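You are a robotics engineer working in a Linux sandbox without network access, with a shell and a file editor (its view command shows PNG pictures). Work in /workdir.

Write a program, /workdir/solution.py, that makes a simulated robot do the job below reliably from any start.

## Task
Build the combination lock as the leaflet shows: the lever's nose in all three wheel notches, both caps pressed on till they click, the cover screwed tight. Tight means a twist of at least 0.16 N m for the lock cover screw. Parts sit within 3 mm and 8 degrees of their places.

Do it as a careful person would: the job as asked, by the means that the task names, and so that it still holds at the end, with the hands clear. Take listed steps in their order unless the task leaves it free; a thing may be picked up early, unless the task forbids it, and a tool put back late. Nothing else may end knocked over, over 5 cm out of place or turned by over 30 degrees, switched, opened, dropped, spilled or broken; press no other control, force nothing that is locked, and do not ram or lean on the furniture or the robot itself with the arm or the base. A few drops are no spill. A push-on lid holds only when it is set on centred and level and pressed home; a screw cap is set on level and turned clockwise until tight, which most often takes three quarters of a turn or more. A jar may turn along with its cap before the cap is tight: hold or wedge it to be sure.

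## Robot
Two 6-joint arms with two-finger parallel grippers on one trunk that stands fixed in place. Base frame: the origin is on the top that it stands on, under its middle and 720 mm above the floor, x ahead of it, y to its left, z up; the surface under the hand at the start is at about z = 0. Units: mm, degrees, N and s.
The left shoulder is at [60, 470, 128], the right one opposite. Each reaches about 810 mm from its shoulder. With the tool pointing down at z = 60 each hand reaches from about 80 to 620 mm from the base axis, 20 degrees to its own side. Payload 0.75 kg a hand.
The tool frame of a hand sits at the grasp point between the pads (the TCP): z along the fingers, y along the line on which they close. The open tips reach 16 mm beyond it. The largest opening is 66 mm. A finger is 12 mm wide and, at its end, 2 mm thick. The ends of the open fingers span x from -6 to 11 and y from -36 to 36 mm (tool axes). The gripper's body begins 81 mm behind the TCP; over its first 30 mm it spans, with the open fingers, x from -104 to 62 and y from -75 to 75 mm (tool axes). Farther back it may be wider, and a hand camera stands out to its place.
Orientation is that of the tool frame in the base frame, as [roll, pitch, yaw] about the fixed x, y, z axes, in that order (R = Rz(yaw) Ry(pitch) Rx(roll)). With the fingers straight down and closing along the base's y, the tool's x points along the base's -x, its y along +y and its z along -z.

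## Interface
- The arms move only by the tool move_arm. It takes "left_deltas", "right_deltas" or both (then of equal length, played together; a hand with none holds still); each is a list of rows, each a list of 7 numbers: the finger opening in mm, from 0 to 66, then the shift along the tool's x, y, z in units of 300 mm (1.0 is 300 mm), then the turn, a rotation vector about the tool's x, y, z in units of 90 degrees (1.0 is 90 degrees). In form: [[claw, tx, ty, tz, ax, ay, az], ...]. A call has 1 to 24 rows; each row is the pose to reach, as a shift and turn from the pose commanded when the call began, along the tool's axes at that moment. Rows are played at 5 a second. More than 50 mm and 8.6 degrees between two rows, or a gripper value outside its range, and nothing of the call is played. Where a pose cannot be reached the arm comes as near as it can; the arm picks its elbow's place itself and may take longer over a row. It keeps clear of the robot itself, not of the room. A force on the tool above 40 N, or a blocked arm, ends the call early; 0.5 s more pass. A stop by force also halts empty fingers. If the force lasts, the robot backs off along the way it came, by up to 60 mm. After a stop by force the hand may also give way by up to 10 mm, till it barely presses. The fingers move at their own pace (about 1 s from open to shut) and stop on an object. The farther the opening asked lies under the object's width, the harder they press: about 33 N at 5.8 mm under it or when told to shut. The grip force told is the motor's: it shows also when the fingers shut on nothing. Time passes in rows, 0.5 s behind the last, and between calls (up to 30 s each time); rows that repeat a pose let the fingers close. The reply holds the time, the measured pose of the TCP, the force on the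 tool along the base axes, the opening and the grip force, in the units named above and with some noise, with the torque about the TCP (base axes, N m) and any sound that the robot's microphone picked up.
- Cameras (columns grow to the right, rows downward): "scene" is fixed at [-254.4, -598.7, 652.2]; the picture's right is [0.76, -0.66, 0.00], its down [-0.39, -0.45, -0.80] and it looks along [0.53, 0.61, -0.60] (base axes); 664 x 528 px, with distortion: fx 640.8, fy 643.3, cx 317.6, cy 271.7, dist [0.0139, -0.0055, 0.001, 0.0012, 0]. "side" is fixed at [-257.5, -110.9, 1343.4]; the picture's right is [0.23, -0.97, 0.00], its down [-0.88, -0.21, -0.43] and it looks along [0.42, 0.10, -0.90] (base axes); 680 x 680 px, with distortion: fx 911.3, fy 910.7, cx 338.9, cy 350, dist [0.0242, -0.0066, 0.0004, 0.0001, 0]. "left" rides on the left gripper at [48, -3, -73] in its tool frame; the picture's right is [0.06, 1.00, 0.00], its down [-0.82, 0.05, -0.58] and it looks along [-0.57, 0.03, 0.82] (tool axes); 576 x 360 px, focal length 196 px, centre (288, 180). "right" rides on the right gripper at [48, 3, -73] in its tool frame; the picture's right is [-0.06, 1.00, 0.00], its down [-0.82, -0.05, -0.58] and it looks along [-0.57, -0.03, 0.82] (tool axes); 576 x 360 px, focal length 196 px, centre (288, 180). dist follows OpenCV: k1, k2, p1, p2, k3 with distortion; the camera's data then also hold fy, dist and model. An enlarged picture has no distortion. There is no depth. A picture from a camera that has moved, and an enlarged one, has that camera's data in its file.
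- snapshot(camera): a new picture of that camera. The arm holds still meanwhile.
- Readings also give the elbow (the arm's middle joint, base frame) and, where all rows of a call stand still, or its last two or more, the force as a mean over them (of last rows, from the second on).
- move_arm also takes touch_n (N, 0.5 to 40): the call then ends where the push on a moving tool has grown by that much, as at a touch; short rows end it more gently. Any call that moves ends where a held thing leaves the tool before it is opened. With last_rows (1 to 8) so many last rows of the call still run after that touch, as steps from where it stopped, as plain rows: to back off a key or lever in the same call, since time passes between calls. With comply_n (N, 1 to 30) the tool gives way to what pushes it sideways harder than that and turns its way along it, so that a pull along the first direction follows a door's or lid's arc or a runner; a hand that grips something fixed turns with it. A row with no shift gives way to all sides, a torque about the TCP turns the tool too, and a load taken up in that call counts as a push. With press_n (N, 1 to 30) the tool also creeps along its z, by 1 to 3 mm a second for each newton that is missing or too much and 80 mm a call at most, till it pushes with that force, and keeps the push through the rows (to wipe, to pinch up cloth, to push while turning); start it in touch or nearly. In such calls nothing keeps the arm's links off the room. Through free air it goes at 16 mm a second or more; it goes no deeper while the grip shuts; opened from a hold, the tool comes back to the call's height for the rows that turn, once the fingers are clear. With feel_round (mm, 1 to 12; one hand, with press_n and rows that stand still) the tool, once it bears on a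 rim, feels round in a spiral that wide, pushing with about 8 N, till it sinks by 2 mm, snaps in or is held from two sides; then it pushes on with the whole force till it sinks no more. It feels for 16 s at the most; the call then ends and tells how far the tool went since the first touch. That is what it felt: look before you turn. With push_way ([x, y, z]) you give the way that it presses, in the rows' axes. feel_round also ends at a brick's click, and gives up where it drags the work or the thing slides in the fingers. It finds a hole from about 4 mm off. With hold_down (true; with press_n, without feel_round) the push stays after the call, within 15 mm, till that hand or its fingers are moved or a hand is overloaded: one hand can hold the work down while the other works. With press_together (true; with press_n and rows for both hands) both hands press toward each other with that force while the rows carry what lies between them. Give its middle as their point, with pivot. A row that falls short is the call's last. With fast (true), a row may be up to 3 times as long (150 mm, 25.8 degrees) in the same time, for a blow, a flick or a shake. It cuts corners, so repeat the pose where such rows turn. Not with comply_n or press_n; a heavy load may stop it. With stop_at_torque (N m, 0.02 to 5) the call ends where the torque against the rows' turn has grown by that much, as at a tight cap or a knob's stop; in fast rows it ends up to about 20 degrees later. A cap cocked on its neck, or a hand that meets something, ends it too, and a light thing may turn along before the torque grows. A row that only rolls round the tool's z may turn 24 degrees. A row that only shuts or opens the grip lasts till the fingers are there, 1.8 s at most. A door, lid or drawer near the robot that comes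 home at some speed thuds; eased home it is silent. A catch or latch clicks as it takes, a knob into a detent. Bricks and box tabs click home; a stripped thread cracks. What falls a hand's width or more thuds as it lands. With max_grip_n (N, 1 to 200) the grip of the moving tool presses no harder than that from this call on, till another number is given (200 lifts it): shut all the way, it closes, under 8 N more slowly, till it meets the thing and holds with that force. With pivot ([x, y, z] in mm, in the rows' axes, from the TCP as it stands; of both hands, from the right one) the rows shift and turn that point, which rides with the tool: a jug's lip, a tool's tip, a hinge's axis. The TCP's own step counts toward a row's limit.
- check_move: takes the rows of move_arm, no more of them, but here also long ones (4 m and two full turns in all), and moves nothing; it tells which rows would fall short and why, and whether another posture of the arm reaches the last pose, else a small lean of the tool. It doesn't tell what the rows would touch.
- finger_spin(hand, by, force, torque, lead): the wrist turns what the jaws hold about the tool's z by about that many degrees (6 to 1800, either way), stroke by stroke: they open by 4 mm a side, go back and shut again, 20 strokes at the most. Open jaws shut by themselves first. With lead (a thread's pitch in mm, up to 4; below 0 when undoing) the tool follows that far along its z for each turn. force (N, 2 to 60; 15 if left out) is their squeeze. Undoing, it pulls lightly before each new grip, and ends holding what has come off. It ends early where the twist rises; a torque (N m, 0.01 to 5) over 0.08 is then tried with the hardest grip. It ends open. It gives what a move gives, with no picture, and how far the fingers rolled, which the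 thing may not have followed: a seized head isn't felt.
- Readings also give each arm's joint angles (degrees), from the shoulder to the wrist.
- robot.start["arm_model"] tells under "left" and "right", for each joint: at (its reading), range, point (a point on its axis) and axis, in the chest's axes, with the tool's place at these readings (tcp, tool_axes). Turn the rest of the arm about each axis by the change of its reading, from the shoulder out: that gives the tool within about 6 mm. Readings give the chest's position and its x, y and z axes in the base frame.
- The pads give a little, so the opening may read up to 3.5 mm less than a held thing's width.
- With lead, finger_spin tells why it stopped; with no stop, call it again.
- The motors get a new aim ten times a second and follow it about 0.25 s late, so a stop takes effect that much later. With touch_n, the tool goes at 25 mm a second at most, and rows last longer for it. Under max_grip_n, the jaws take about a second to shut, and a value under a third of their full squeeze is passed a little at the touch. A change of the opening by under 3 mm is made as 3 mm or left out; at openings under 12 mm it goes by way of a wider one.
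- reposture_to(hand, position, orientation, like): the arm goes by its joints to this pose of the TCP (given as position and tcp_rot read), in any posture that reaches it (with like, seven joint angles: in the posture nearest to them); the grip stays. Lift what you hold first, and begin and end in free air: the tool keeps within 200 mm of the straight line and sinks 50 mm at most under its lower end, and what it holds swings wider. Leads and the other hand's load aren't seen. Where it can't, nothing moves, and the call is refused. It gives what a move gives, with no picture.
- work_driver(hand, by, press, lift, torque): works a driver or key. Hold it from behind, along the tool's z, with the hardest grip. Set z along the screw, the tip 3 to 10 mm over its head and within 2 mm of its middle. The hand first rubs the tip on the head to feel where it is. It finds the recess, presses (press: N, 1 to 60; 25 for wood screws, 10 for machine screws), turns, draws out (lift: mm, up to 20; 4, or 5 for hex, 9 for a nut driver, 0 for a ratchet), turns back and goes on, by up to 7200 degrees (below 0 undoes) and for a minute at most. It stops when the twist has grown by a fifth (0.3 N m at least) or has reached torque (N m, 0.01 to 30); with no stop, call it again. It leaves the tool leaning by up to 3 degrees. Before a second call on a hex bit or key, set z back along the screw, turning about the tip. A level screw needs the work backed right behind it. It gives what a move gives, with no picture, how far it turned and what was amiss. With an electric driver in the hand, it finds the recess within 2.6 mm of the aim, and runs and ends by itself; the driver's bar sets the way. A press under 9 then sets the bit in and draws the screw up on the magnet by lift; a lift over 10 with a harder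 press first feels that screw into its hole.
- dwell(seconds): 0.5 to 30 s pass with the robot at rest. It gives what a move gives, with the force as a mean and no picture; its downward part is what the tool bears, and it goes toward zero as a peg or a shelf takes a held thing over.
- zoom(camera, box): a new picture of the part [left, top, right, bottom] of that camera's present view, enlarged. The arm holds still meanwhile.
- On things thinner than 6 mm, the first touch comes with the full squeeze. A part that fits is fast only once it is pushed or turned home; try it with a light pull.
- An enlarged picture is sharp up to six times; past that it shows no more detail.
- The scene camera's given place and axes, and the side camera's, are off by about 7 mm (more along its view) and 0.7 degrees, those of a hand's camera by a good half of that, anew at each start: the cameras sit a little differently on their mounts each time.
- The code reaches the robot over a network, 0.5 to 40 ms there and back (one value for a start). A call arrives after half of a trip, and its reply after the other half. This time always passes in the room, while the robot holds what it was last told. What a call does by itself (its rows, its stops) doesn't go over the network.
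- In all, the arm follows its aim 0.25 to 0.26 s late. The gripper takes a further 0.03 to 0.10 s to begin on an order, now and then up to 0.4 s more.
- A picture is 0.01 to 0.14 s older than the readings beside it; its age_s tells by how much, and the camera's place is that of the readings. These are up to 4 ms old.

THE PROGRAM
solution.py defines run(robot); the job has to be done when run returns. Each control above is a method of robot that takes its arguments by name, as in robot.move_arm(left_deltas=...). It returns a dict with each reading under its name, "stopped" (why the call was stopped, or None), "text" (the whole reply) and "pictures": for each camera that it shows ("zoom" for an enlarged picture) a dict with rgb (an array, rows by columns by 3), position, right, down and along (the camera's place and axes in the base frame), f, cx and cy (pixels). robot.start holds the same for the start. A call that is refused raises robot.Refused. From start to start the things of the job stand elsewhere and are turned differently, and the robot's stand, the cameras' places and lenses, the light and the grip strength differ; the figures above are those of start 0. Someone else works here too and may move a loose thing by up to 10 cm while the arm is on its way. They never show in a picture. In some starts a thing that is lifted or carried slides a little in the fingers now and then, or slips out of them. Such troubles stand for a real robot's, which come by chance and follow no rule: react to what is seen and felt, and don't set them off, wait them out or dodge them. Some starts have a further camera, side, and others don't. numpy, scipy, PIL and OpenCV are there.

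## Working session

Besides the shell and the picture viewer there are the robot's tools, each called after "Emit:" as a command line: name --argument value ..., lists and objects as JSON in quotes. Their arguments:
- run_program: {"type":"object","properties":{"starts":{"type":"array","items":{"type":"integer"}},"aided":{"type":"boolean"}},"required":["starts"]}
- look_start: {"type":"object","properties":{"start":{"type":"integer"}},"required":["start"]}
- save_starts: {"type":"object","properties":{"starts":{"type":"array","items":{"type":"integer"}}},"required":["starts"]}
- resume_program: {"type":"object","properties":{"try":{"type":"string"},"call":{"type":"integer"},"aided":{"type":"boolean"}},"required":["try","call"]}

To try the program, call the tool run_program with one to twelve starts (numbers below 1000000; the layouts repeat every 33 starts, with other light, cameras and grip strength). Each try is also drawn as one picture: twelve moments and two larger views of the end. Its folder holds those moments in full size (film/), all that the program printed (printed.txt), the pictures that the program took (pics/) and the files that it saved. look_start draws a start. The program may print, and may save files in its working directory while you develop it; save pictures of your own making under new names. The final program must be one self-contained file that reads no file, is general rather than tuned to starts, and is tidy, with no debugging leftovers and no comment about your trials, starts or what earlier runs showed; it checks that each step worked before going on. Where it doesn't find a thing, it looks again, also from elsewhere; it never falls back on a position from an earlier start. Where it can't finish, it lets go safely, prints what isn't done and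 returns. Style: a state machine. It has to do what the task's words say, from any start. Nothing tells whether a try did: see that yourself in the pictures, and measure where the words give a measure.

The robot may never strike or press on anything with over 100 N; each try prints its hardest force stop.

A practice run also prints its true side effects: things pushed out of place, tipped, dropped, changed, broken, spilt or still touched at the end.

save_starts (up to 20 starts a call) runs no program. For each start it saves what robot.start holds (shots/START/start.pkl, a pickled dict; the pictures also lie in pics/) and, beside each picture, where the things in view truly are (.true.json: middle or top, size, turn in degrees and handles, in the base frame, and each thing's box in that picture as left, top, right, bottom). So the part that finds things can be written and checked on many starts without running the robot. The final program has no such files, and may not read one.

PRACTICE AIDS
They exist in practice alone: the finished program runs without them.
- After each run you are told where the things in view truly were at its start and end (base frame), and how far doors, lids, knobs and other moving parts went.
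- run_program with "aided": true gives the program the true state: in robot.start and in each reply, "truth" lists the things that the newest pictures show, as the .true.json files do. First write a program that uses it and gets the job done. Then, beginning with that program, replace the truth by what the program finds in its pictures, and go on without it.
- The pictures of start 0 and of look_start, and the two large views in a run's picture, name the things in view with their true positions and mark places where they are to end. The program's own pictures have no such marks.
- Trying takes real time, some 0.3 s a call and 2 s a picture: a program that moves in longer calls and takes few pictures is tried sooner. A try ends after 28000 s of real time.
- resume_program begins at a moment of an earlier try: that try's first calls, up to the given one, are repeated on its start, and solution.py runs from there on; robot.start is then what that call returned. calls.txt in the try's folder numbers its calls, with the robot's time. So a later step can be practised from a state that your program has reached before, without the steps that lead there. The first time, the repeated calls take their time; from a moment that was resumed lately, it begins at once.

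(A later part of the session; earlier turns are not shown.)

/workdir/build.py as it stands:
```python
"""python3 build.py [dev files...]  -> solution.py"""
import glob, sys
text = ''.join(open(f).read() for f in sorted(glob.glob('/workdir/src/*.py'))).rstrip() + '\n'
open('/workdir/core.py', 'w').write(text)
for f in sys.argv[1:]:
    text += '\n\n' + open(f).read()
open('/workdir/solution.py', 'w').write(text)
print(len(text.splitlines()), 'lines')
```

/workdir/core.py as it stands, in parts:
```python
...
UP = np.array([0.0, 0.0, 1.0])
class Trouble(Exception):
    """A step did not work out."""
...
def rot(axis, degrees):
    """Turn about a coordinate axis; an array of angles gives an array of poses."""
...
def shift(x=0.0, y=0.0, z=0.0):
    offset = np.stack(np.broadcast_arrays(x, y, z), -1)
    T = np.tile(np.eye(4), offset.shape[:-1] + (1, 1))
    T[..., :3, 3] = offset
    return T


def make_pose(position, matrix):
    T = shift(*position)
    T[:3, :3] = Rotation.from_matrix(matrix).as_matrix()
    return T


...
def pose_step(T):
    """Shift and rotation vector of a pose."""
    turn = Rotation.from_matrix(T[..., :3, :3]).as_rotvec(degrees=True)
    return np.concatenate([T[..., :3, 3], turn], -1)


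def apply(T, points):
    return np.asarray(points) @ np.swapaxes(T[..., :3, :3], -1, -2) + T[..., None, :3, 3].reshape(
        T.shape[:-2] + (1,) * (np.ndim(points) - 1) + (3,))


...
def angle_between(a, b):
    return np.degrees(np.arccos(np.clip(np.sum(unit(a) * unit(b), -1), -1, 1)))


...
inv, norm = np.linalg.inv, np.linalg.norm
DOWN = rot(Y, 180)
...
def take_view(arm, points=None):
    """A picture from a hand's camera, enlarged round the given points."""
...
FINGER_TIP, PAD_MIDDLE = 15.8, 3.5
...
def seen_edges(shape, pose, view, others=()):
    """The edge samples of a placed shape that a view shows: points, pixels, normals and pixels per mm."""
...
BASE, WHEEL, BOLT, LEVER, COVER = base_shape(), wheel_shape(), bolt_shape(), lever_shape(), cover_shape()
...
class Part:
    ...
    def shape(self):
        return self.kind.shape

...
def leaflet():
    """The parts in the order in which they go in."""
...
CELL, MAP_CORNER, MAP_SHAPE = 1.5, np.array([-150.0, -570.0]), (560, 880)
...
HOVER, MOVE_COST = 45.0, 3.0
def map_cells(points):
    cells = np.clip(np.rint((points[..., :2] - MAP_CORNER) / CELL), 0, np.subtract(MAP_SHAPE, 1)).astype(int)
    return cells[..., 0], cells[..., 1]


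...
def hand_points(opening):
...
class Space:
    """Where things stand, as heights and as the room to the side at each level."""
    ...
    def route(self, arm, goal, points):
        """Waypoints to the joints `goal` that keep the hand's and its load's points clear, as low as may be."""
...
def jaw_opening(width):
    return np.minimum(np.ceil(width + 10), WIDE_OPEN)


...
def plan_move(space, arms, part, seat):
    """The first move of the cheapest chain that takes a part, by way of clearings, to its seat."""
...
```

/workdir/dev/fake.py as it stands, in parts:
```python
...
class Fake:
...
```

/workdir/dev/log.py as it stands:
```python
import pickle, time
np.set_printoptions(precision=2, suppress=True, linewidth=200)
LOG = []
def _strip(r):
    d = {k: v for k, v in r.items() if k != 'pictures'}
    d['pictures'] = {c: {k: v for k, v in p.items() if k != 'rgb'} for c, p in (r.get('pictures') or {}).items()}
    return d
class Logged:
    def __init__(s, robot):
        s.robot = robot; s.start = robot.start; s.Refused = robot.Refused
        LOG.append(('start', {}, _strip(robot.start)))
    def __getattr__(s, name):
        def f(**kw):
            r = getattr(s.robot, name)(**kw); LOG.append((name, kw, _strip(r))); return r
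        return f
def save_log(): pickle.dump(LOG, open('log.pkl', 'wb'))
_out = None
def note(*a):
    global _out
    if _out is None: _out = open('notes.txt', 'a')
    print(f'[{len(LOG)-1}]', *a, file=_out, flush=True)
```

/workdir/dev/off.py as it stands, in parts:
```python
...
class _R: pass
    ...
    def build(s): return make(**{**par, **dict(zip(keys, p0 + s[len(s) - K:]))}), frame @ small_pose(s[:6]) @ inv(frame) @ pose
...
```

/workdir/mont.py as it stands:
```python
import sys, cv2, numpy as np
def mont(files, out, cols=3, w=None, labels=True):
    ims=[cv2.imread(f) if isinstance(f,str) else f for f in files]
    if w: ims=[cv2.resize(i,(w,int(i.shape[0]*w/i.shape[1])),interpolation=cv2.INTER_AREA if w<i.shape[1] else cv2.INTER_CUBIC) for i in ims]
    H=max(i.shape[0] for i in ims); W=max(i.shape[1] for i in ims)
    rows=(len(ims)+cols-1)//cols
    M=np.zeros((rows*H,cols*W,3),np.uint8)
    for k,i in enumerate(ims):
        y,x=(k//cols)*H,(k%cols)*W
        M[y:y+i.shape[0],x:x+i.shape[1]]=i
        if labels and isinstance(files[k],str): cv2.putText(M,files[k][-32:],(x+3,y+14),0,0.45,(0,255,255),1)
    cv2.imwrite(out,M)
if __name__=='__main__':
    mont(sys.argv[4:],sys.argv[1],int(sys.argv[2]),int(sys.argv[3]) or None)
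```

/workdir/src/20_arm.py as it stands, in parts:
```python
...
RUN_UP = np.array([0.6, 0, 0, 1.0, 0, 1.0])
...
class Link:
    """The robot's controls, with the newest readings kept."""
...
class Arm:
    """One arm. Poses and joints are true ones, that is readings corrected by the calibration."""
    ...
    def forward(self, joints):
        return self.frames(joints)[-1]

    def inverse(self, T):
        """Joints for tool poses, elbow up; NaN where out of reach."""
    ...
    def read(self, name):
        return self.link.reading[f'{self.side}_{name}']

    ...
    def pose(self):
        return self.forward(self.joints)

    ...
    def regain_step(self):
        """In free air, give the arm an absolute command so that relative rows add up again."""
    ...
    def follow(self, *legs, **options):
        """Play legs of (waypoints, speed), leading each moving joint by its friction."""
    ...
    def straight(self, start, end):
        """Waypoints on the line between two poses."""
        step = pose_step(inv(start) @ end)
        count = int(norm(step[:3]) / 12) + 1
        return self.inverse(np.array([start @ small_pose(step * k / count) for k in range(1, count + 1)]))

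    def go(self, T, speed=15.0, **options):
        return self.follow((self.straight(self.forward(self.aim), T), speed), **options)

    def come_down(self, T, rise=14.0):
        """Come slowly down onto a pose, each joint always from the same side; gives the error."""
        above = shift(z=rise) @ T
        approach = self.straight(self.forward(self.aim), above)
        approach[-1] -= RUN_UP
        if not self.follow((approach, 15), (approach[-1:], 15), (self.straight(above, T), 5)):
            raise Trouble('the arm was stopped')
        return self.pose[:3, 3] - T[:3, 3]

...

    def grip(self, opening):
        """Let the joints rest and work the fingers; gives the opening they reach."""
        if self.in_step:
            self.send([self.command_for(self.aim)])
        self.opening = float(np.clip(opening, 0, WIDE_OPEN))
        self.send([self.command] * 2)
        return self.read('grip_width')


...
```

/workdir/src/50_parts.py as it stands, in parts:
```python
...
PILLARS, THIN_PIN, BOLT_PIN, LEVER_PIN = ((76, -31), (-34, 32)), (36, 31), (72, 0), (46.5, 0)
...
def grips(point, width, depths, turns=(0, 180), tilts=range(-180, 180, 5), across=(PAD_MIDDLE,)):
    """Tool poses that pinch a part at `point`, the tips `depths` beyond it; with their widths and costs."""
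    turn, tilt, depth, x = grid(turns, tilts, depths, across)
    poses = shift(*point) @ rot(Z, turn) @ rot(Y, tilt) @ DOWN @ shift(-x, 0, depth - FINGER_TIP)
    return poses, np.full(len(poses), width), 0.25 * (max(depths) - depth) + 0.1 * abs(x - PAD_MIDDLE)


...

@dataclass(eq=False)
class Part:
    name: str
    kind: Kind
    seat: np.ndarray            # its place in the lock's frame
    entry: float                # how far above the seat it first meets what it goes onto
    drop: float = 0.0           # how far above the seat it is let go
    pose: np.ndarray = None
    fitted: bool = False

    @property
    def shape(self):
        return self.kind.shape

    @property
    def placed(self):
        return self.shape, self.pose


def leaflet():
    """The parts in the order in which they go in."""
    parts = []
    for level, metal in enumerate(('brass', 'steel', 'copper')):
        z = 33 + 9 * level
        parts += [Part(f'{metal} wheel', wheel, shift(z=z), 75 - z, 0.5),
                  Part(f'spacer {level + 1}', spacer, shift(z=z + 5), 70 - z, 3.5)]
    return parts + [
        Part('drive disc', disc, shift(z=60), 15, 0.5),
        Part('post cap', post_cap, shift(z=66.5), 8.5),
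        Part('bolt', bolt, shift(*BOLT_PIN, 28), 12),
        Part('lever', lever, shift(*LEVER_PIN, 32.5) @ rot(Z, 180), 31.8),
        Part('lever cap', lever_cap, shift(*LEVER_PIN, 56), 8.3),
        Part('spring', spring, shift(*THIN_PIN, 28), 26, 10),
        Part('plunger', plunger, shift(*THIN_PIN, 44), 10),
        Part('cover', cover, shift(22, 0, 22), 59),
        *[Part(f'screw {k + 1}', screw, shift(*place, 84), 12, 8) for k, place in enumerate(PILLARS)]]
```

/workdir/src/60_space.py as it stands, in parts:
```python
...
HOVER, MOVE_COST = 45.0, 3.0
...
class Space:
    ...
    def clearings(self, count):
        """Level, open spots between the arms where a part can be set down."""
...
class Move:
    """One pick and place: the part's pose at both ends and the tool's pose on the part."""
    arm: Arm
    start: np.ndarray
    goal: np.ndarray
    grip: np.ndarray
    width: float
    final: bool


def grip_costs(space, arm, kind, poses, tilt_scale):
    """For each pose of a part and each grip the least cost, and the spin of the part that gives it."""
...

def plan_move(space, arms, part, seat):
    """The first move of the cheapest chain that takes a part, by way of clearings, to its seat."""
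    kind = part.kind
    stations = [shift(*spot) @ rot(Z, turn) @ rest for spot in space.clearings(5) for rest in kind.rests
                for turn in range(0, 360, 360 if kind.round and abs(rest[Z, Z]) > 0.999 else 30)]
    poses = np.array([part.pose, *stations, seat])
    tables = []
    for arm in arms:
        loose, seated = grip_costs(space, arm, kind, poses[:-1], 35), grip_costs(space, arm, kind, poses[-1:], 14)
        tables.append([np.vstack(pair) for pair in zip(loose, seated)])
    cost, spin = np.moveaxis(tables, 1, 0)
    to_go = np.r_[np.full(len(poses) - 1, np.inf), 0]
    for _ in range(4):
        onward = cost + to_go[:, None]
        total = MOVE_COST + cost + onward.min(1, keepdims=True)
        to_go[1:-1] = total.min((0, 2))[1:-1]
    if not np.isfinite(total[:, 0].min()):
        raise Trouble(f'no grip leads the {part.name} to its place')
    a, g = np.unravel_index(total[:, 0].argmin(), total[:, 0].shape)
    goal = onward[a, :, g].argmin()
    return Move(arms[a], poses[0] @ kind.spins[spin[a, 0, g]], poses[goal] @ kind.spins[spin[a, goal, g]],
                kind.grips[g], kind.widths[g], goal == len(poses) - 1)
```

View /workdir/pics/m1.png

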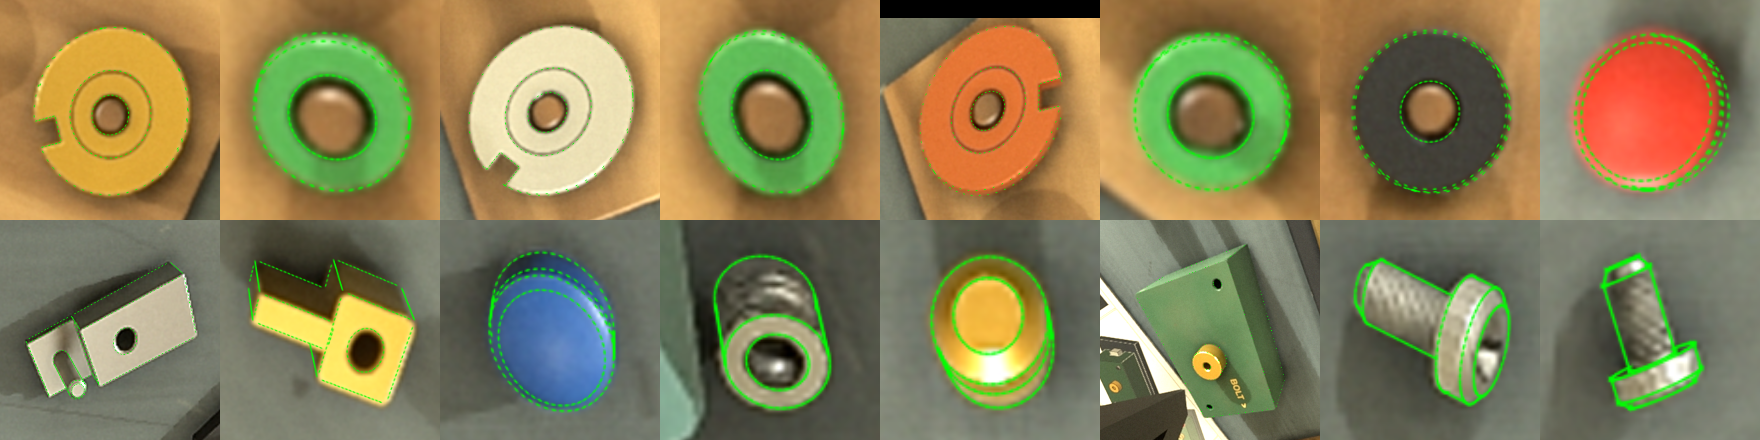

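```bash
cd /workdir && python3 - <<'E'
s=open('src/20_arm.py').read()
a=s.index('    def come_down'); b=s.index('    def grip(')
s=s[:a]+'''    def come_down(self, T, clear=0.0, speed=5.0):
        """Come down onto a pose, each joint from the same side every time and in line from `clear` above it."""
        above, in_line = shift(z=clear + 14) @ T, shift(z=clear) @ T
        approach = self.straight(self.forward(self.aim), above)
        run_up = approach[-1:] - RUN_UP
        descent = np.vstack([self.straight(above, in_line), self.straight(in_line, T)])
        return self.follow((approach, 18), (run_up, 18), (descent, speed))

    def learn_trim(self, gain):
        self.trim -= np.clip(gain * (self.joints - self.aim), -1, 1)

    def land(self, T, tolerance, clear=0.0, tries=4):
        """Come down onto a pose in free air, again and again until it is met."""
        for attempt in range(tries):
            if not self.come_down(T, clear):
                raise Trouble('the arm met something on its way down')
            error = self.pose[:3, 3] - T[:3, 3]
            note('  land', error, (self.joints - self.aim)) #dev
            self.learn_trim(0.5 if attempt else 0.8)
            if norm(error * (1, 1, 0.7)) < tolerance:
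                break
        return error

'''+s[b:]
open('src/20_arm.py','w').write(s)
open('build.py','w').write('''"""python3 build.py [dev files...]  -> solution.py; lines that end in #dev are left out of the final build"""
import glob, sys
text = ''.join(open(f).read() for f in sorted(glob.glob('/workdir/src/*.py'))).rstrip() + '\\n'
open('/workdir/core.py', 'w').write(text + 'def note(*a): pass\\n')
if len(sys.argv) == 1:
    text = ''.join(l for l in text.splitlines(True) if not l.rstrip().endswith('#dev'))
for f in sys.argv[1:]:
    text += '\\n\\n' + open(f).read()
open('/workdir/solution.py', 'w').write(text)
print(len(text.splitlines()), 'lines')
''')
E
cat > src/80_job.py <<'E'
# ---------------------------------------------------------------- the job

class Job:
    """The state machine: every state is a method that returns the next one."""

    def __init__(self, robot):
        self.link = Link(robot)
        self.arms = self.left, self.right = Arm(self.link, 'left'), Arm(self.link, 'right')
        self.parts = leaflet()
        self.base = self.ground = self.space = self.part = self.move = self.held = None

    # ------------------------------------------------------------ helpers

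    def others(self, part=None):
        return [(BASE, self.base)] + [p.placed for p in self.parts if p.pose is not None and p is not part]

    def travel(self, arm, T, load=()):
        """Take the hand, and the points of what it holds, to a pose by a clear way."""
        if not arm.in_step:
            arm.regain_step()
        points = np.vstack([hand_points(arm.opening if len(load) == 0 else self.move.width), *load])
        path = self.space.route(arm, arm.inverse(T), points)
        arm.trim = np.zeros(6)
        if not arm.follow((path[:1], 25), (path[1:-1], 40), (path[-2:-1], 40), (path[-1:], 18)):
            raise Trouble('the arm was stopped on its way')

    def park(self, arm):
        T = shift(300, -380 * arm.sign, 230) @ rot(Z, 25 * arm.sign) @ DOWN
        if norm(arm.pose[:3, 3] - T[:3, 3]) > 30:
            self.travel(arm, T)

    def rise(self, arm, height):
        start = arm.forward(arm.aim)
        if not arm.go(shift(z=height) @ start, 12):
            raise Trouble('the arm was stopped while rising')

    def look(self, arm, shape, pose, margin):
        return take_view(arm, (apply(pose, shape.corners)[:, None] + margin * np.vstack([np.eye(3), -np.eye(3)])).reshape(-1, 3))

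    def check_hold(self):
        width = self.move.arm.read('grip_width')
        if not -4.5 < width - self.move.width < 1.5:
            raise Trouble(f'the {self.part.name} is not in the fingers')

    def carry(self, goal):
        load = apply(self.held, self.part.shape.corners)
        self.travel(self.move.arm, goal @ inv(self.held), [load])
        self.check_hold()

    def let_go(self):
        arm = self.move.arm
        arm.grip(jaw_opening(self.move.width))
        self.held = None
        self.rise(arm, HOVER)

    # ------------------------------------------------------------ states

    def choose(self):
        self.part = next((part for part in self.parts if not part.fitted), None)
        return self.plan if self.part else None

    def plan(self):
        self.space = Space(self.ground, self.others(self.part))
        self.move = plan_move(self.space, self.arms, self.part, self.base @ self.part.seat)
        self.part.pose = self.move.start
        m = self.move; note('PLAN', self.part.name, m.arm.side, 'final' if m.final else m.goal[:3, 3], 'tilts', [round(float(angle_between((p @ m.grip)[:3, 2], -UP))) for p in (m.start, m.goal)], m.arm.inverse(m.start @ m.grip).round(), m.arm.inverse(m.goal @ m.grip).round(), 'pt', inv(m.grip)[:3, 3]) #dev
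        return self.pick

    def pick(self):
        part, move, arm = self.part, self.move, self.move.arm
        self.park(self.arms[arm is self.left])
        hover = shift(z=HOVER) @ part.pose @ move.grip
        arm.opening = max(jaw_opening(move.width), 44)
        self.travel(arm, shift(z=14) @ hover)
        arm.land(hover, 1.0, tries=1)
        view = self.look(arm, *part.placed, 8)
        found = fit(part.shape, part.pose, [view], (3, 3, 0.7, 0.3, 0.3, 4), 2.5, others=self.others(part))
        part.pose = found.pose
        grasp = part.pose @ move.grip
        clear = apply(part.pose, part.shape.corners)[:, Z].max() - apply(grasp, (0, 0, FINGER_TIP))[Z] + 3
        arm.opening = jaw_opening(move.width)
        arm.land(grasp, 1.3, clear, tries=3)
        miss = apply(inv(arm.pose), grasp[:3, 3]) * (1, 0, 1)
        arm.grip(0)
        note('  grip', arm.read('grip_width'), arm.read('grip_force'), 'miss', miss, apply(inv(arm.pose), grasp[:3, 3])) #dev
        self.check_hold()
        self.held = shift(*miss) @ inv(move.grip)
        self.rise(arm, HOVER)
        return self.align if move.final else self.set_down

    def set_down(self):
        move, arm = self.move, self.move.arm
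        self.carry(shift(z=24) @ move.goal)
        arm.land(shift(z=8) @ move.goal @ inv(self.held), 2.0, tries=2)
        arm.go(move.goal @ inv(self.held), 3)
        self.part.pose = arm.pose @ self.held
        self.let_go()
        return self.plan

    def align(self):
        part, move, arm = self.part, self.move, self.move.arm
        self.seat = inv(self.base) @ move.goal
        self.carry(shift(z=part.entry + 22) @ move.goal)
        arm.land(shift(z=part.entry + 8) @ move.goal @ inv(self.held), 1.0, tries=1)
        self.sight()
        return self.insert

    def sight(self):
        part, arm = self.part, self.move.arm
        part.pose = arm.pose @ self.held
        wide, close = self.look(arm, BASE, self.base, 0), self.look(arm, *part.placed, 10)
        self.base = fit(BASE, self.base, [wide, close], (2, 2, 1.5, 0.15, 0.15, 0.6), 2.0, others=self.others(), slack=0.05).pose
        for other in self.parts:
            if other.fitted:
                other.pose = self.base @ other.seat
        found = fit(part.shape, part.pose, [close], (1.5, 0.3, 0.7, 0.5, 1.5, 1.5), 1.5, axes=close.tool)
        self.held = inv(close.tool) @ found.pose

    def insert(self):
        part, arm = self.part, self.move.arm
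        home = self.base @ self.seat @ inv(self.held)
        arm.land(shift(z=part.entry + 3) @ home, 0.8)
        heights = np.r_[np.arange(part.entry - 5, part.drop + 2, -12), part.drop]
        for height in heights:
            moved = arm.go(shift(z=height) @ home, 3)
            error = arm.pose[:3, 3] - (shift(z=height) @ home)[:3, 3]
            note('  push', height, error, arm.read('wrist_force'), arm.read('grip_width')) #dev
            if not moved or error[Z] > 3:
                return self.blocked
        return self.release

    def blocked(self):
        raise Trouble('blocked')

    def release(self):
        part, arm = self.part, self.move.arm
        self.let_go()
        part.pose, part.fitted = self.base @ part.seat, True
        arm.grip(max(arm.opening, 44))
        wide, close = self.look(arm, BASE, self.base, 0), self.look(arm, *part.placed, 8)
        self.base = fit(BASE, self.base, [wide, close], (2, 2, 1.5, 0.15, 0.15, 0.6), 2.0, others=self.others(), slack=0.05).pose
        found = fit(part.shape, self.base @ part.seat, [close], (0.3, 0.3, 3, 1, 1, 4), 2.5, others=self.others(part))
        note('SEATED', part.name, pose_step(inv(self.base @ part.seat) @ found.pose), round(found.score, 2)) #dev
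        return self.choose

    def run(self, state):
        while state:
            state = state()
E
cat > dev/h.py <<'E'
_fit = fit; _ov = [0]
def _name(shape): return next((k for k, v in globals().items() if v is shape and k.isupper()), '?')
def fit(shape, pose, views, spread, reach, axes=np.eye(4), others=(), slack=0.3):
    f = _fit(shape, pose, views, spread, reach, axes, others, slack)
    if len(views) <= 2 and _name(shape) != '?':
        fr = make_pose(apply(pose, shape.middle), axes[:3, :3]); _ov[0] += 1
        note('  fit', _ov[0], _name(shape), pose_step(inv(fr) @ f.pose @ inv(pose) @ fr), 'score %.2f n %d' % (f.score, f.seen))
        v = views[0]; im = np.clip(v.rgb[..., ::-1] * min(2., 110 / np.median(v.rgb)), 0, 255).astype('uint8').copy()
        P, px, n, sc = seen_edges(shape, f.pose, v, others)
        for p in px: cv2.circle(im, tuple((p * 16).astype(int)), 10, (0, 255, 0), -1, cv2.LINE_AA, 4)
        cv2.putText(im, f'{_ov[0]} {_name(shape)} {f.score:.2f}', (4, 18), 0, .6, (0, 255, 255), 2); cv2.imwrite(f'ov{_ov[0]:03d}.jpg', im)
    return f
def known_job(robot, start=0):
    job = Job(Logged(robot)); K = pickle.loads(KNOWN)[start]
    for a, (o, m) in zip(job.arms, K['cal']): a.offset, a.mount = o, m; a.aim = a.joints
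    job.base = K['base']
    for p in job.parts: p.pose = K['poses'][p.name]
    job.ground = np.zeros(MAP_SHAPE, np.float32)
    def block(x0, x1, y0, y1, h):
        (i0, i1), (j0, j1) = map_cells(np.array([[x0, y0], [x1, y1]])); job.ground[i0:i1, j0:j1] = h
    block(280, 515, 215, 400, 10); block(195, 370, -260, -62, 10); block(400, 600, -560, -270, 100); block(220, 380, -480, -345, 60); block(410, 470, -260, -40, 30)
    block(545, 700, -600, 800, 400); block(-200, 700, 548, 800, 1000); block(-45, 45, -45, 45, 66); block(-200, 25, -30, 30, 1000)
    return job
E
cat > dev/mk.py <<'E'
import pickle
open('/workdir/dev/known.py', 'w').write('KNOWN = ' + repr(open('/workdir/dev/known.pkl', 'rb').read()) + '\n')
E
python3 dev/mk.py
cat > dev/e7.py <<'E'
def run(robot):
    import os; note('cwd', os.getcwd(), os.path.exists('/workdir/dev/known.pkl'))
    job = known_job(robot); job.parts = job.parts[:4] + job.parts[4:]
    try:
        state = job.choose
        while state and not job.parts[2].fitted: state = state()
    finally:
        save_log()
E
python3 build.py dev/log.py dev/known.py dev/h.py dev/e7.py
cat > /tmp/t6.py <<'E'
import os,time; os.chdir('/tmp')
import solution as S
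from solution import *
from dev.fake import Fake
S.note=lambda *a: print(*a)
job=known_job(Fake(0))
for p in job.parts:
    job.part=p
    for k in range(4):
        t=time.time(); job.plan(); m=job.move; p.pose=m.goal; print('   %.1fs'%(time.time()-t))
        if m.final: break
E
python3 /tmp/t6.py
```

```text
1185 linesTraceback (most recent call last):
  File "/tmp/t6.py", line 10, in <module>
    t=time.time(); job.plan(); m=job.move; p.pose=m.goal; print('   %.1fs'%(time.time()-t))
                   ~~~~~~~~^^
  File "/workdir/solution.py", line 1040, in plan
    self.move = plan_move(self.space, self.arms, self.part, self.base @ self.part.seat)
                ~~~~~~~~~^^^^^^^^^^^^^^^^^^^^^^^^^^^^^^^^^^^^^^^^^^^^^^^^^^^^^^^^^^^^^^
  File "/workdir/solution.py", line 973, in plan_move
    return Move(arms[a], poses[0] @ kind.spins[spin[a, 0, g]], poses[goal] @ kind.spins[spin[a, goal, g]],
                                    ~~~~~~~~~~^^^^^^^^^^^^^^^
IndexError: only integers, slices (`:`), ellipsis (`...`), numpy.newaxis (`None`) and integer or boolean arrays are valid indices
```

```bash
cd /workdir && sed -i 's/    cost, spin = np.moveaxis(tables, 1, 0)/    cost, spin = map(np.array, zip(*tables))/' src/60_space.py && python3 build.py dev/log.py dev/known.py dev/h.py dev/e7.py && python3 /tmp/t6.py
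```

```text
1185 lines
PLAN brass wheel left final tilts [0, 0] [ 18.  13. 113.  -0.  54. -50.] [ 61.  25.  90.  -0.  65. -38.] pt [ 1.5  0.  13.8]
   4.0sTraceback (most recent call last):
  File "/tmp/t6.py", line 10, in <module>
    t=time.time(); job.plan(); m=job.move; p.pose=m.goal; print('   %.1fs'%(time.time()-t))
                   ~~~~~~~~^^
  File "/workdir/solution.py", line 1040, in plan
    self.move = plan_move(self.space, self.arms, self.part, self.base @ self.part.seat)
                ~~~~~~~~~^^^^^^^^^^^^^^^^^^^^^^^^^^^^^^^^^^^^^^^^^^^^^^^^^^^^^^^^^^^^^^
  File "/workdir/solution.py", line 970, in plan_move
    raise Trouble(f'no grip leads the {part.name} to its place')
solution.Trouble: no grip leads the spacer 1 to its place
```

```bash
cd /workdir && python3 - <<'E'
s=open('src/60_space.py').read()
a=s.index('def plan_move')
s=s[:a]+'''def plan_move(space, arms, kind, pose, seat, spots):
    """The first move of the cheapest chain that takes a part to its seat, setting it down at `spots` if need be."""
    stations = [shift(*spot) @ rot(Z, turn) @ rest for spot in spots for rest in kind.rests
                for turn in range(0, 360, 360 if kind.round and abs(rest[Z, Z]) > 0.999 else 30)]
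    poses = np.array([pose, *stations, seat])
    tables = []
    for arm in arms:
        loose, seated = grip_costs(space, arm, kind, poses[:-1], 35), grip_costs(space, arm, kind, poses[-1:], 14)
        tables.append([np.vstack(pair) for pair in zip(loose, seated)])
    cost, spin = map(np.array, zip(*tables))
    to_go = np.r_[np.full(len(poses) - 1, np.inf), 0]
    for _ in range(4):
        onward = cost + to_go[:, None]
        total = MOVE_COST + cost + onward.min(1, keepdims=True)
        to_go[1:-1] = total.min((0, 2))[1:-1]
    a, g = np.unravel_index(total[:, 0].argmin(), total[:, 0].shape)
    goal = onward[a, :, g].argmin()
    return Move(arms[a], poses[0] @ kind.spins[spin[a, 0, g]], poses[goal] @ kind.spins[spin[a, goal, g]],
                kind.grips[g], kind.widths[g], goal == len(poses) - 1, total[a, 0, g])


'''
s=s.replace("    final: bool\n","    final: bool\n    cost: float\n")
open('src/60_space.py','w').write(s)
s=open('src/80_job.py').read()
s=s.replace('''        self.move = plan_move(self.space, self.arms, self.part, self.base @ self.part.seat)
''','''        task = self.space, self.arms, self.part.kind, self.part.pose, self.base @ self.part.target
        self.move = plan_move(*task, [])
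        if self.move.cost > 2 * MOVE_COST:
            self.move = plan_move(*task, self.space.clearings(4))
        if not np.isfinite(self.move.cost):
            raise Trouble(f'no grip leads the {self.part.name} to its place')
''').replace("m.arm.side, 'final'","m.arm.side, round(m.cost, 1), 'final'").replace("heights = np.r_[np.arange(part.entry - 5, part.drop + 2, -12), part.drop]","heights = np.r_[np.arange(part.entry - 5, 2, -12), 0]")
open('src/80_job.py','w').write(s)
s=open('src/50_parts.py').read()
a=s.index('@dataclass(eq=False)')
s=s[:a]+'''@dataclass(eq=False)
class Part:
    name: str
    kind: Kind
    seat: np.ndarray            # its place in the lock's frame
    mouth: float                # the height at which it first meets what it goes onto
    drop: float = 0.0           # how far above the seat it is let go
    pose: np.ndarray = None
    fitted: bool = False

    @property
    def shape(self):
        return self.kind.shape

    @property
    def placed(self):
        return self.shape, self.pose

    @property
    def target(self):
        return shift(z=self.drop) @ self.seat

    @property
    def entry(self):
        return self.mouth - self.target[Z, 3]


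def leaflet():
    """The parts in the order in which they go in."""
    parts = []
    for level, metal in enumerate(('brass', 'steel', 'copper')):
        parts += [Part(f'{metal} wheel', wheel, shift(z=33 + 9 * level), 75, 0.5),
                  Part(f'spacer {level + 1}', spacer, shift(z=38 + 9 * level), 75, 3.5)]
    return parts + [
        Part('drive disc', disc, shift(z=60), 75, 0.5),
        Part('post cap', post_cap, shift(z=66.5), 75),
        Part('bolt', bolt, shift(*BOLT_PIN, 28), 40),
        Part('lever', lever, shift(*LEVER_PIN, 32.5) @ rot(Z, 180), 64.3),
        Part('lever cap', lever_cap, shift(*LEVER_PIN, 56), 64.3),
        Part('spring', spring, shift(*THIN_PIN, 28), 54, 10),
        Part('plunger', plunger, shift(*THIN_PIN, 44), 54),
        Part('cover', cover, shift(22, 0, 22), 81),
        *[Part(f'screw {k + 1}', screw, shift(*place, 84), 96, 8) for k, place in enumerate(PILLARS)]]


'''
open('src/50_parts.py','w').write(s)
E
python3 build.py dev/log.py dev/known.py dev/h.py dev/e7.py && python3 /tmp/t6.py
```

```text
1195 lines
PLAN brass wheel left 3.4 final tilts [0, 0] [ 18.  13. 113.  -0.  54. -40.] [ 61.  25.  90.  -0.  65. -28.] pt [ 1.5  0.  13.8]
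   0.4s
PLAN spacer 1 left 6.9 final tilts [20, 20] [  23.   19.  106.  -24.   49. -100.] [ 69.  33.  77. -16.  83. -47.] pt [ 2.82  0.   16.18]
   0.6s
PLAN steel wheel left 3.5 final tilts [0, 0] [ 38.   7. 122.  -0.  51.   5.] [61. 24. 89. -0. 66. 91.] pt [ 1.5 -0.  13.8]
   0.3s
PLAN spacer 2 left 5.6 final tilts [10, 10] [  24.   21.  100.   -8.   51. -140.] [61. 31. 76.  0. 82.  1.] pt [ 3.15  0.   16.27]
   0.3s
PLAN copper wheel left 3.4 final tilts [0, 0] [ 22.  -0. 131.  -0.  49.  10.] [ 61.  24.  88.  -0.  68. -19.] pt [ 1.5  0.  13.8]
   0.3s
PLAN spacer 3 left 5.2 final tilts [10, 10] [  31.   25.   93.   -8.   54. -133.] [60. 31. 76.  3. 83. 15.] pt [ 3.15  0.   16.27]
   0.3s
PLAN drive disc left 3.0 final tilts [0, 0] [ 31.  18. 105.  -0.  57. -17.] [61. 24. 87. -0. 70.  1.] pt [ 3.5  0.  14.3]
   0.3s
PLAN post cap left 3.0 final tilts [0, 0] [76. 24. 98. -0. 58.  0.] [61. 23. 86. -0. 71.  1.] pt [ 3.5  0.  17.8]
   0.6s
PLAN bolt right 6.9 final tilts [10, 10] [ 38. -25. 158.  14.  45.  95.] [ 62.  27.  87.   6.  57. 149.] pt [23.08  0.   27.44]
   1.9s
PLAN lever left 3.6 final tilts [10, 10] [ 78.  10. 120.  -5.  41.  21.] [ 62.  27.  86.   5.  58. -30.] pt [ 5.76 -0.   23.6 ]
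   0.3s
PLAN lever cap right 3.2 final tilts [5, 5] [ 67.  -2. 137.  -0.  40.   1.] [67. 38. 62. -1. 74.  7.] pt [ 4.07  0.   17.78]
   0.6s
PLAN spring right 10.0 [130. -40.   0.] tilts [35, 35] [ 46.  14. 124. -46.  53. -56.] [ 65.  20. 113.  50.  45.  74.] pt [-1.66  0.   19.17]
   4.4s
PLAN spring left 3.1 final tilts [0, 0] [82. 39. 71. -0. 70.  7.] [60. 33. 74. -0. 73. 45.] pt [ 3.5  0.  20.8]
   0.8s
PLAN plunger right 5.8 final tilts [10, 10] [  54.   36.   77.   -7.   59. -143.] [  66.   40.   62.   -6.   71. -142.] pt [ 1.59  0.   22.63]
   0.4s
PLAN cover left 4.0 final tilts [10, 10] [  51.   39.   60.   -7.   73. -139.] [59. 29. 73.  9. 83. 57.] pt [-8.66  0.   78.74]
   0.3sTraceback (most recent call last):
  File "/tmp/t6.py", line 10, in <module>
    t=time.time(); job.plan(); m=job.move; p.pose=m.goal; print('   %.1fs'%(time.time()-t))
                   ~~~~~~~~^^
  File "/workdir/solution.py", line 1050, in plan
    raise Trouble(f'no grip leads the {self.part.name} to its place')
solution.Trouble: no grip leads the screw 1 to its place
```

```bash
cd /workdir && cat > /tmp/t7.py <<'E'
import os,time; os.chdir('/tmp')
import solution as S
from solution import *
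from dev.fake import Fake
job=known_job(Fake(0))
for p in job.parts[:-2]: p.pose=job.base@p.seat
p=job.parts[-2]; sp=Space(job.ground,job.others(p)); k=p.kind
tl=np.degrees(np.arctan2(k.grips[:,0,2],-k.grips[:,2,2]))
print(sp.clearings(4))
for a in job.arms:
  for nm,P,sc in (('now',p.pose,35),('seat',job.base@p.target,14),('stage',shift(150,0,0)@k.rests[0],35)):
    c,s=grip_costs(sp,a,k,P[None],sc); print(a.side,nm,sorted(set(tl[np.isfinite(c[0])].round())))
E
python3 /tmp/t7.py | sed 's/np.float64//g'
```

```text
[array([130.,  10.,   0.]), array([130., -40.,   0.]), array([130.,  60.,   0.]), array([90., 90.,  0.])]
left now []
left seat [(-55.0), (-50.0), (-45.0), (-40.0), (-35.0), (-30.0), (-25.0), (-20.0), (-15.0), (-10.0), (-5.0), (0.0), (5.0), (10.0), (15.0), (20.0), (25.0), (30.0), (35.0), (40.0), (45.0), (50.0), (55.0)]
left stage [(-75.0), (-70.0), (70.0), (75.0), (80.0), (85.0), (90.0), (95.0)]
right now []
right seat [(-55.0), (-50.0), (-45.0), (-40.0), (-35.0), (-30.0), (-25.0), (-20.0), (-15.0), (-10.0), (-5.0), (0.0), (5.0), (10.0), (15.0), (20.0), (25.0), (30.0), (35.0), (40.0), (45.0), (50.0), (55.0)]
right stage [(-75.0), (-70.0), (70.0), (75.0), (80.0), (85.0), (90.0), (95.0)]
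```

```bash
cd /workdir && sed -i 's/block(195, 370, -260, -62, 10)/block(208, 370, -260, -62, 10)/' dev/h.py && python3 build.py dev/log.py dev/known.py dev/h.py dev/e7.py && python3 /tmp/t6.py | tail -6
```

```text
1195 lines
PLAN cover left 4.0 final tilts [10, 10] [  51.   39.   60.   -7.   73. -139.] [59. 29. 73.  9. 83. 57.] pt [-8.66  0.   78.74]
   0.2s
PLAN screw 1 right 9.6 final tilts [51, 25] [ 94.  18. 129. -82.  47. 136.] [57. 31. 73. 25. 79. 82.] pt [ 4.87  0.   13.66]
   3.7s
PLAN screw 2 right 10.4 final tilts [51, 25] [115.  17. 131. -43.  72. 152.] [ 63.  42.  54.  13.  62. 149.] pt [ 4.87  0.   13.66]
   3.9s
```

Emit:
run_program --starts '[0]'

```text
start 0: the program ran to its end; ended at 123 s after 79 calls; force stops 0; side effects: none; picture: runs/010_start0/film.png
truly, at the start (base frame, mm): brass lock wheel middle [409.0, 357.0, 21.0], turned -58.0 degrees; wheel spacer middle [490.0, 366.0, 20.0], turned -93.0 degrees; steel lock wheel middle [320.0, 271.0, 21.0], turned -153.0 degrees; wheel spacer middle [487.0, 308.0, 20.0], turned -93.0 degrees; copper lock wheel middle [324.0, 361.0, 21.0], turned -23.0 degrees; wheel spacer middle [484.0, 250.0, 20.0], turned -93.0 degrees; drive disc middle [405.0, 267.0, 21.0], turned -93.0 degrees; lock bolt middle [150.0, -320.0, 18.0], turned -67.0 degrees; lock lever middle [143.0, 115.0, 12.0], turned -61.0 degrees; relock spring middle [377.0, -324.0, 8.0], turned -1.0 degrees; relock plunger middle [394.0, -52.0, 11.0], turned 170.0 degrees; lock cover middle [437.0, 51.0, 39.0], turned 79.0 degrees; post cap middle [161.0, 56.0, 6.0], turned 44.0 degrees; lever cap middle [167.0, -217.0, 6.0], turned -114.0 degrees; lock cover screw middle [192.0, -88.0, 4.0], turned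 26.0 degrees; lock cover screw middle [98.0, -219.0, 4.0], turned -57.0 degrees
truly, at the end (base frame, mm): brass lock wheel middle [278.0, 73.0, 37.0], turned -89.0 degrees; wheel spacer middle [278.0, 72.0, 41.0], turned 1.0 degrees; steel lock wheel middle [278.0, 72.0, 46.0], turned -89.0 degrees; wheel spacer middle [487.0, 308.0, 20.0], turned -93.0 degrees; copper lock wheel middle [324.0, 361.0, 21.0], turned -23.0 degrees; wheel spacer middle [484.0, 251.0, 20.0], turned -93.0 degrees; drive disc middle [405.0, 267.0, 21.0], turned -93.0 degrees; lock bolt middle [150.0, -320.0, 18.0], turned -67.0 degrees; lock lever middle [143.0, 115.0, 12.0], turned -61.0 degrees; relock spring middle [377.0, -324.0, 8.0], turned -1.0 degrees; relock plunger middle [394.0, -52.0, 11.0], turned 170.0 degrees; lock cover middle [437.0, 51.0, 39.0], turned 79.0 degrees; post cap middle [161.0, 56.0, 6.0], turned 44.0 degrees; lever cap middle [167.0, -217.0, 6.0], turned -114.0 degrees; lock cover screw middle [192.0, -88.0, 4.0], turned 26.0 degrees; lock cover screw middle [98.0, -219.0, 4.0], turned -57.0 degrees
```

```bash
cd /workdir && cat runs/010_start0/notes.txt; python3 mont.py pics/m1.png 5 380 runs/010_start0/ov*.jpg
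```

```text
[-1] cwd /workdir/runs/010_start0 True
[0] PLAN brass wheel left 3.4 final tilts [0, 0] [ 18.  13. 113.  -0.  54. -40.] [ 61.  25.  90.  -0.  65. -28.] pt [ 1.5  0.  13.8]
[5]   land [-0.31 -0.75 -0.12] [ 0.14 -0.04  0.09 -0.03 -0.12  0.12]
[6]   fit 1 WHEEL [ 0.64 -0.12 -0.55 -0.    0.02 -0.27] score 0.74 n 171
[7]   land [ 0.23  0.87 -0.41] [-0.04 -0.09  0.24 -0.22 -0.39  0.41]
[9]   grip 53.0 33.1 miss [-0.62 -0.   -0.41] [-0.89  0.25  0.41]
[12]   land [ 0.07 -0.45 -0.24] [ 0.13  0.16 -0.2  -0.26  0.14  0.16]
[14]   fit 2 BASE [ 0.05 -0.8  -0.59  0.12  0.02  0.07] score 0.57 n 721
[14]   fit 3 WHEEL [-1.55 -0.54  0.78 -0.1  -0.09 -0.24] score 0.70 n 163
[15]   land [-0.84 -0.08  0.5 ] [-0.03 -0.11  0.08  0.32  0.   -0.13]
[16]   land [-1.04  0.06 -0.05] [ 0.22 -0.15  0.25 -0.25 -0.19  0.3 ]
[17]   land [-0.24  0.44 -1.22] [-0.01  0.01  0.22  0.03 -0.18  0.09]
[18]   land [0.95 0.25 0.56] [-0.04  0.03 -0.17 -0.2   0.17 -0.17]
[19]   push 36.5 [0.69 0.25 0.77] [0.3, -1.4, 2.5] 53.0
[20]   push 24.5 [0.46 0.38 0.17] [1.3, -1.0, 2.1] 53.0
[21]   push 12.5 [ 0.63 -0.3  -0.14] [0.9, -0.6, 2.2] 53.0
[22]   push 0.0 [0.51 0.63 0.95] [0.6, -2.0, 2.5] 53.0
[29]   fit 4 BASE [ 0.16 -0.25  0.15  0.04 -0.04  0.06] score 0.60 n 887
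[29]   fit 5 WHEEL [-0.07  0.22 -0.09 -0.31  0.02 -0.41] score 0.79 n 134
[29] SEATED brass wheel [-0.21 -0.07 -0.09 -0.02 -0.31 -0.41] 0.79
[29] PLAN spacer 1 left 5.7 final tilts [10, 10] [  16.   19.  104.   -6.   48. -148.] [ 63.  32.  77.  -2.  81. -12.] pt [ 3.15  0.   13.77]
[32]   land [-0.65  0.23  0.4 ] [-0.   -0.3   0.4  -0.03 -0.38  0.17]
[33]   fit 6 SPACER [-0.06 -0.17  0.26 -0.01  0.01  0.  ] score 0.74 n 122
[34]   land [ 0.25 -0.15  0.37] [-0.01 -0.02 -0.05  0.06  0.02 -0.05]
[36]   grip 23.3 32.6 miss [-0.27 -0.    0.33] [ 0.28 -0.2   0.12]
[40]   land [-0.94  0.28  0.93] [-0.   -0.45  0.53  0.2  -0.45 -0.06]
[42]   fit 7 BASE [-0.01  0.15 -0.16  0.01  0.08 -0.02] score 0.58 n 497
[42]   fit 8 SPACER [1.06 0.04 0.55 0.1  0.75 0.16] score 0.64 n 102
[43]   land [0.17 0.33 0.6 ] [ 0.11 -0.1   0.06 -0.34  0.01  0.35]
[44]   push 28.5 [ 0.28 -0.19  0.55] [0.3, -0.7, 3.9] 23.3
[45]   push 16.5 [ 0.21 -0.19 -0.54] [-0.2, 0.5, 3.5] 23.3
[46]   push 4.5 [ 0.34 -0.08  0.34] [-0.4, -0.2, 3.8] 23.3
[47]   push 0.0 [ 0.36 -0.17  0.14] [3.8, -5.4, 6.6] 23.3
[54]   fit 9 BASE [ 0.06 -0.01  0.2   0.03 -0.03 -0.01] score 0.61 n 630
[54]   fit 10 SPACER [-0.    0.34  0.8  -0.39 -0.21 -0.02] score 0.75 n 91
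[54] SEATED spacer 1 [-0.33  0.    0.8   0.21 -0.39 -0.01] 0.75
[54] PLAN steel wheel left 3.5 final tilts [0, 0] [ 38.   7. 122.  -0.  51.   5.] [61. 25. 89. -0. 67. 91.] pt [ 1.5 -0.  13.8]
[56]   land [-0.54 -0.18 -0.2 ] [ 0.09 -0.1   0.17 -0.02 -0.18  0.26]
[57]   fit 11 WHEEL [ 0.35 -0.13 -0.8   0.01  0.08 -0.04] score 0.74 n 167
[58]   land [-0.15  0.59 -0.22] [-0.07 -0.16  0.27  0.01 -0.32  0.02]
[60]   grip 53.0 32.6 miss [-0.44 -0.   -0.22] [-0.8  -0.17  0.69]
[63]   land [-0.89  0.88  1.7 ] [ 0.1  -0.35  0.21 -0.12  0.09  0.18]
[65]   fit 12 BASE [-0.14  0.72  0.2   0.08  0.09  0.07] score 0.53 n 536
[65]   fit 13 WHEEL [-1.01  0.32  2.45 -0.06  1.73 -0.41] score 0.65 n 159
[66]   land [-0.46 -0.43 -1.1 ] [ 0.09  0.07  0.11 -0.03 -0.22  0.09]
[67]   land [-0.37  0.05 -1.47] [-0.04  0.14  0.07  0.19 -0.06 -0.01]
[68]   land [ 0.23 -0.64  0.31] [-0.02  0.14 -0.28  0.09  0.19 -0.08]
[69]   push 27.5 [-0.02 -0.7   0.98] [0.3, -1.2, 3.4] 53.0
[70]   push 15.5 [ 0.14 -0.28  0.38] [0.1, -1.3, 2.8] 53.0
[71]   push 3.5 [ 0.1  -0.45  0.28] [0.6, -1.0, 2.4] 53.0
[72]   push 0.0 [-0.17 -0.96  0.79] [-0.7, -2.0, 2.8] 53.0
[79]   fit 14 BASE [-0.14 -0.17 -0.01  0.03  0.11  0.07] score 0.58 n 725
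[79]   fit 15 WHEEL [ 0.23  0.08  0.17 -0.35  0.26  0.76] score 0.79 n 137
[79] SEATED steel wheel [-0.07  0.22  0.17 -0.26 -0.35  0.75] 0.79
```

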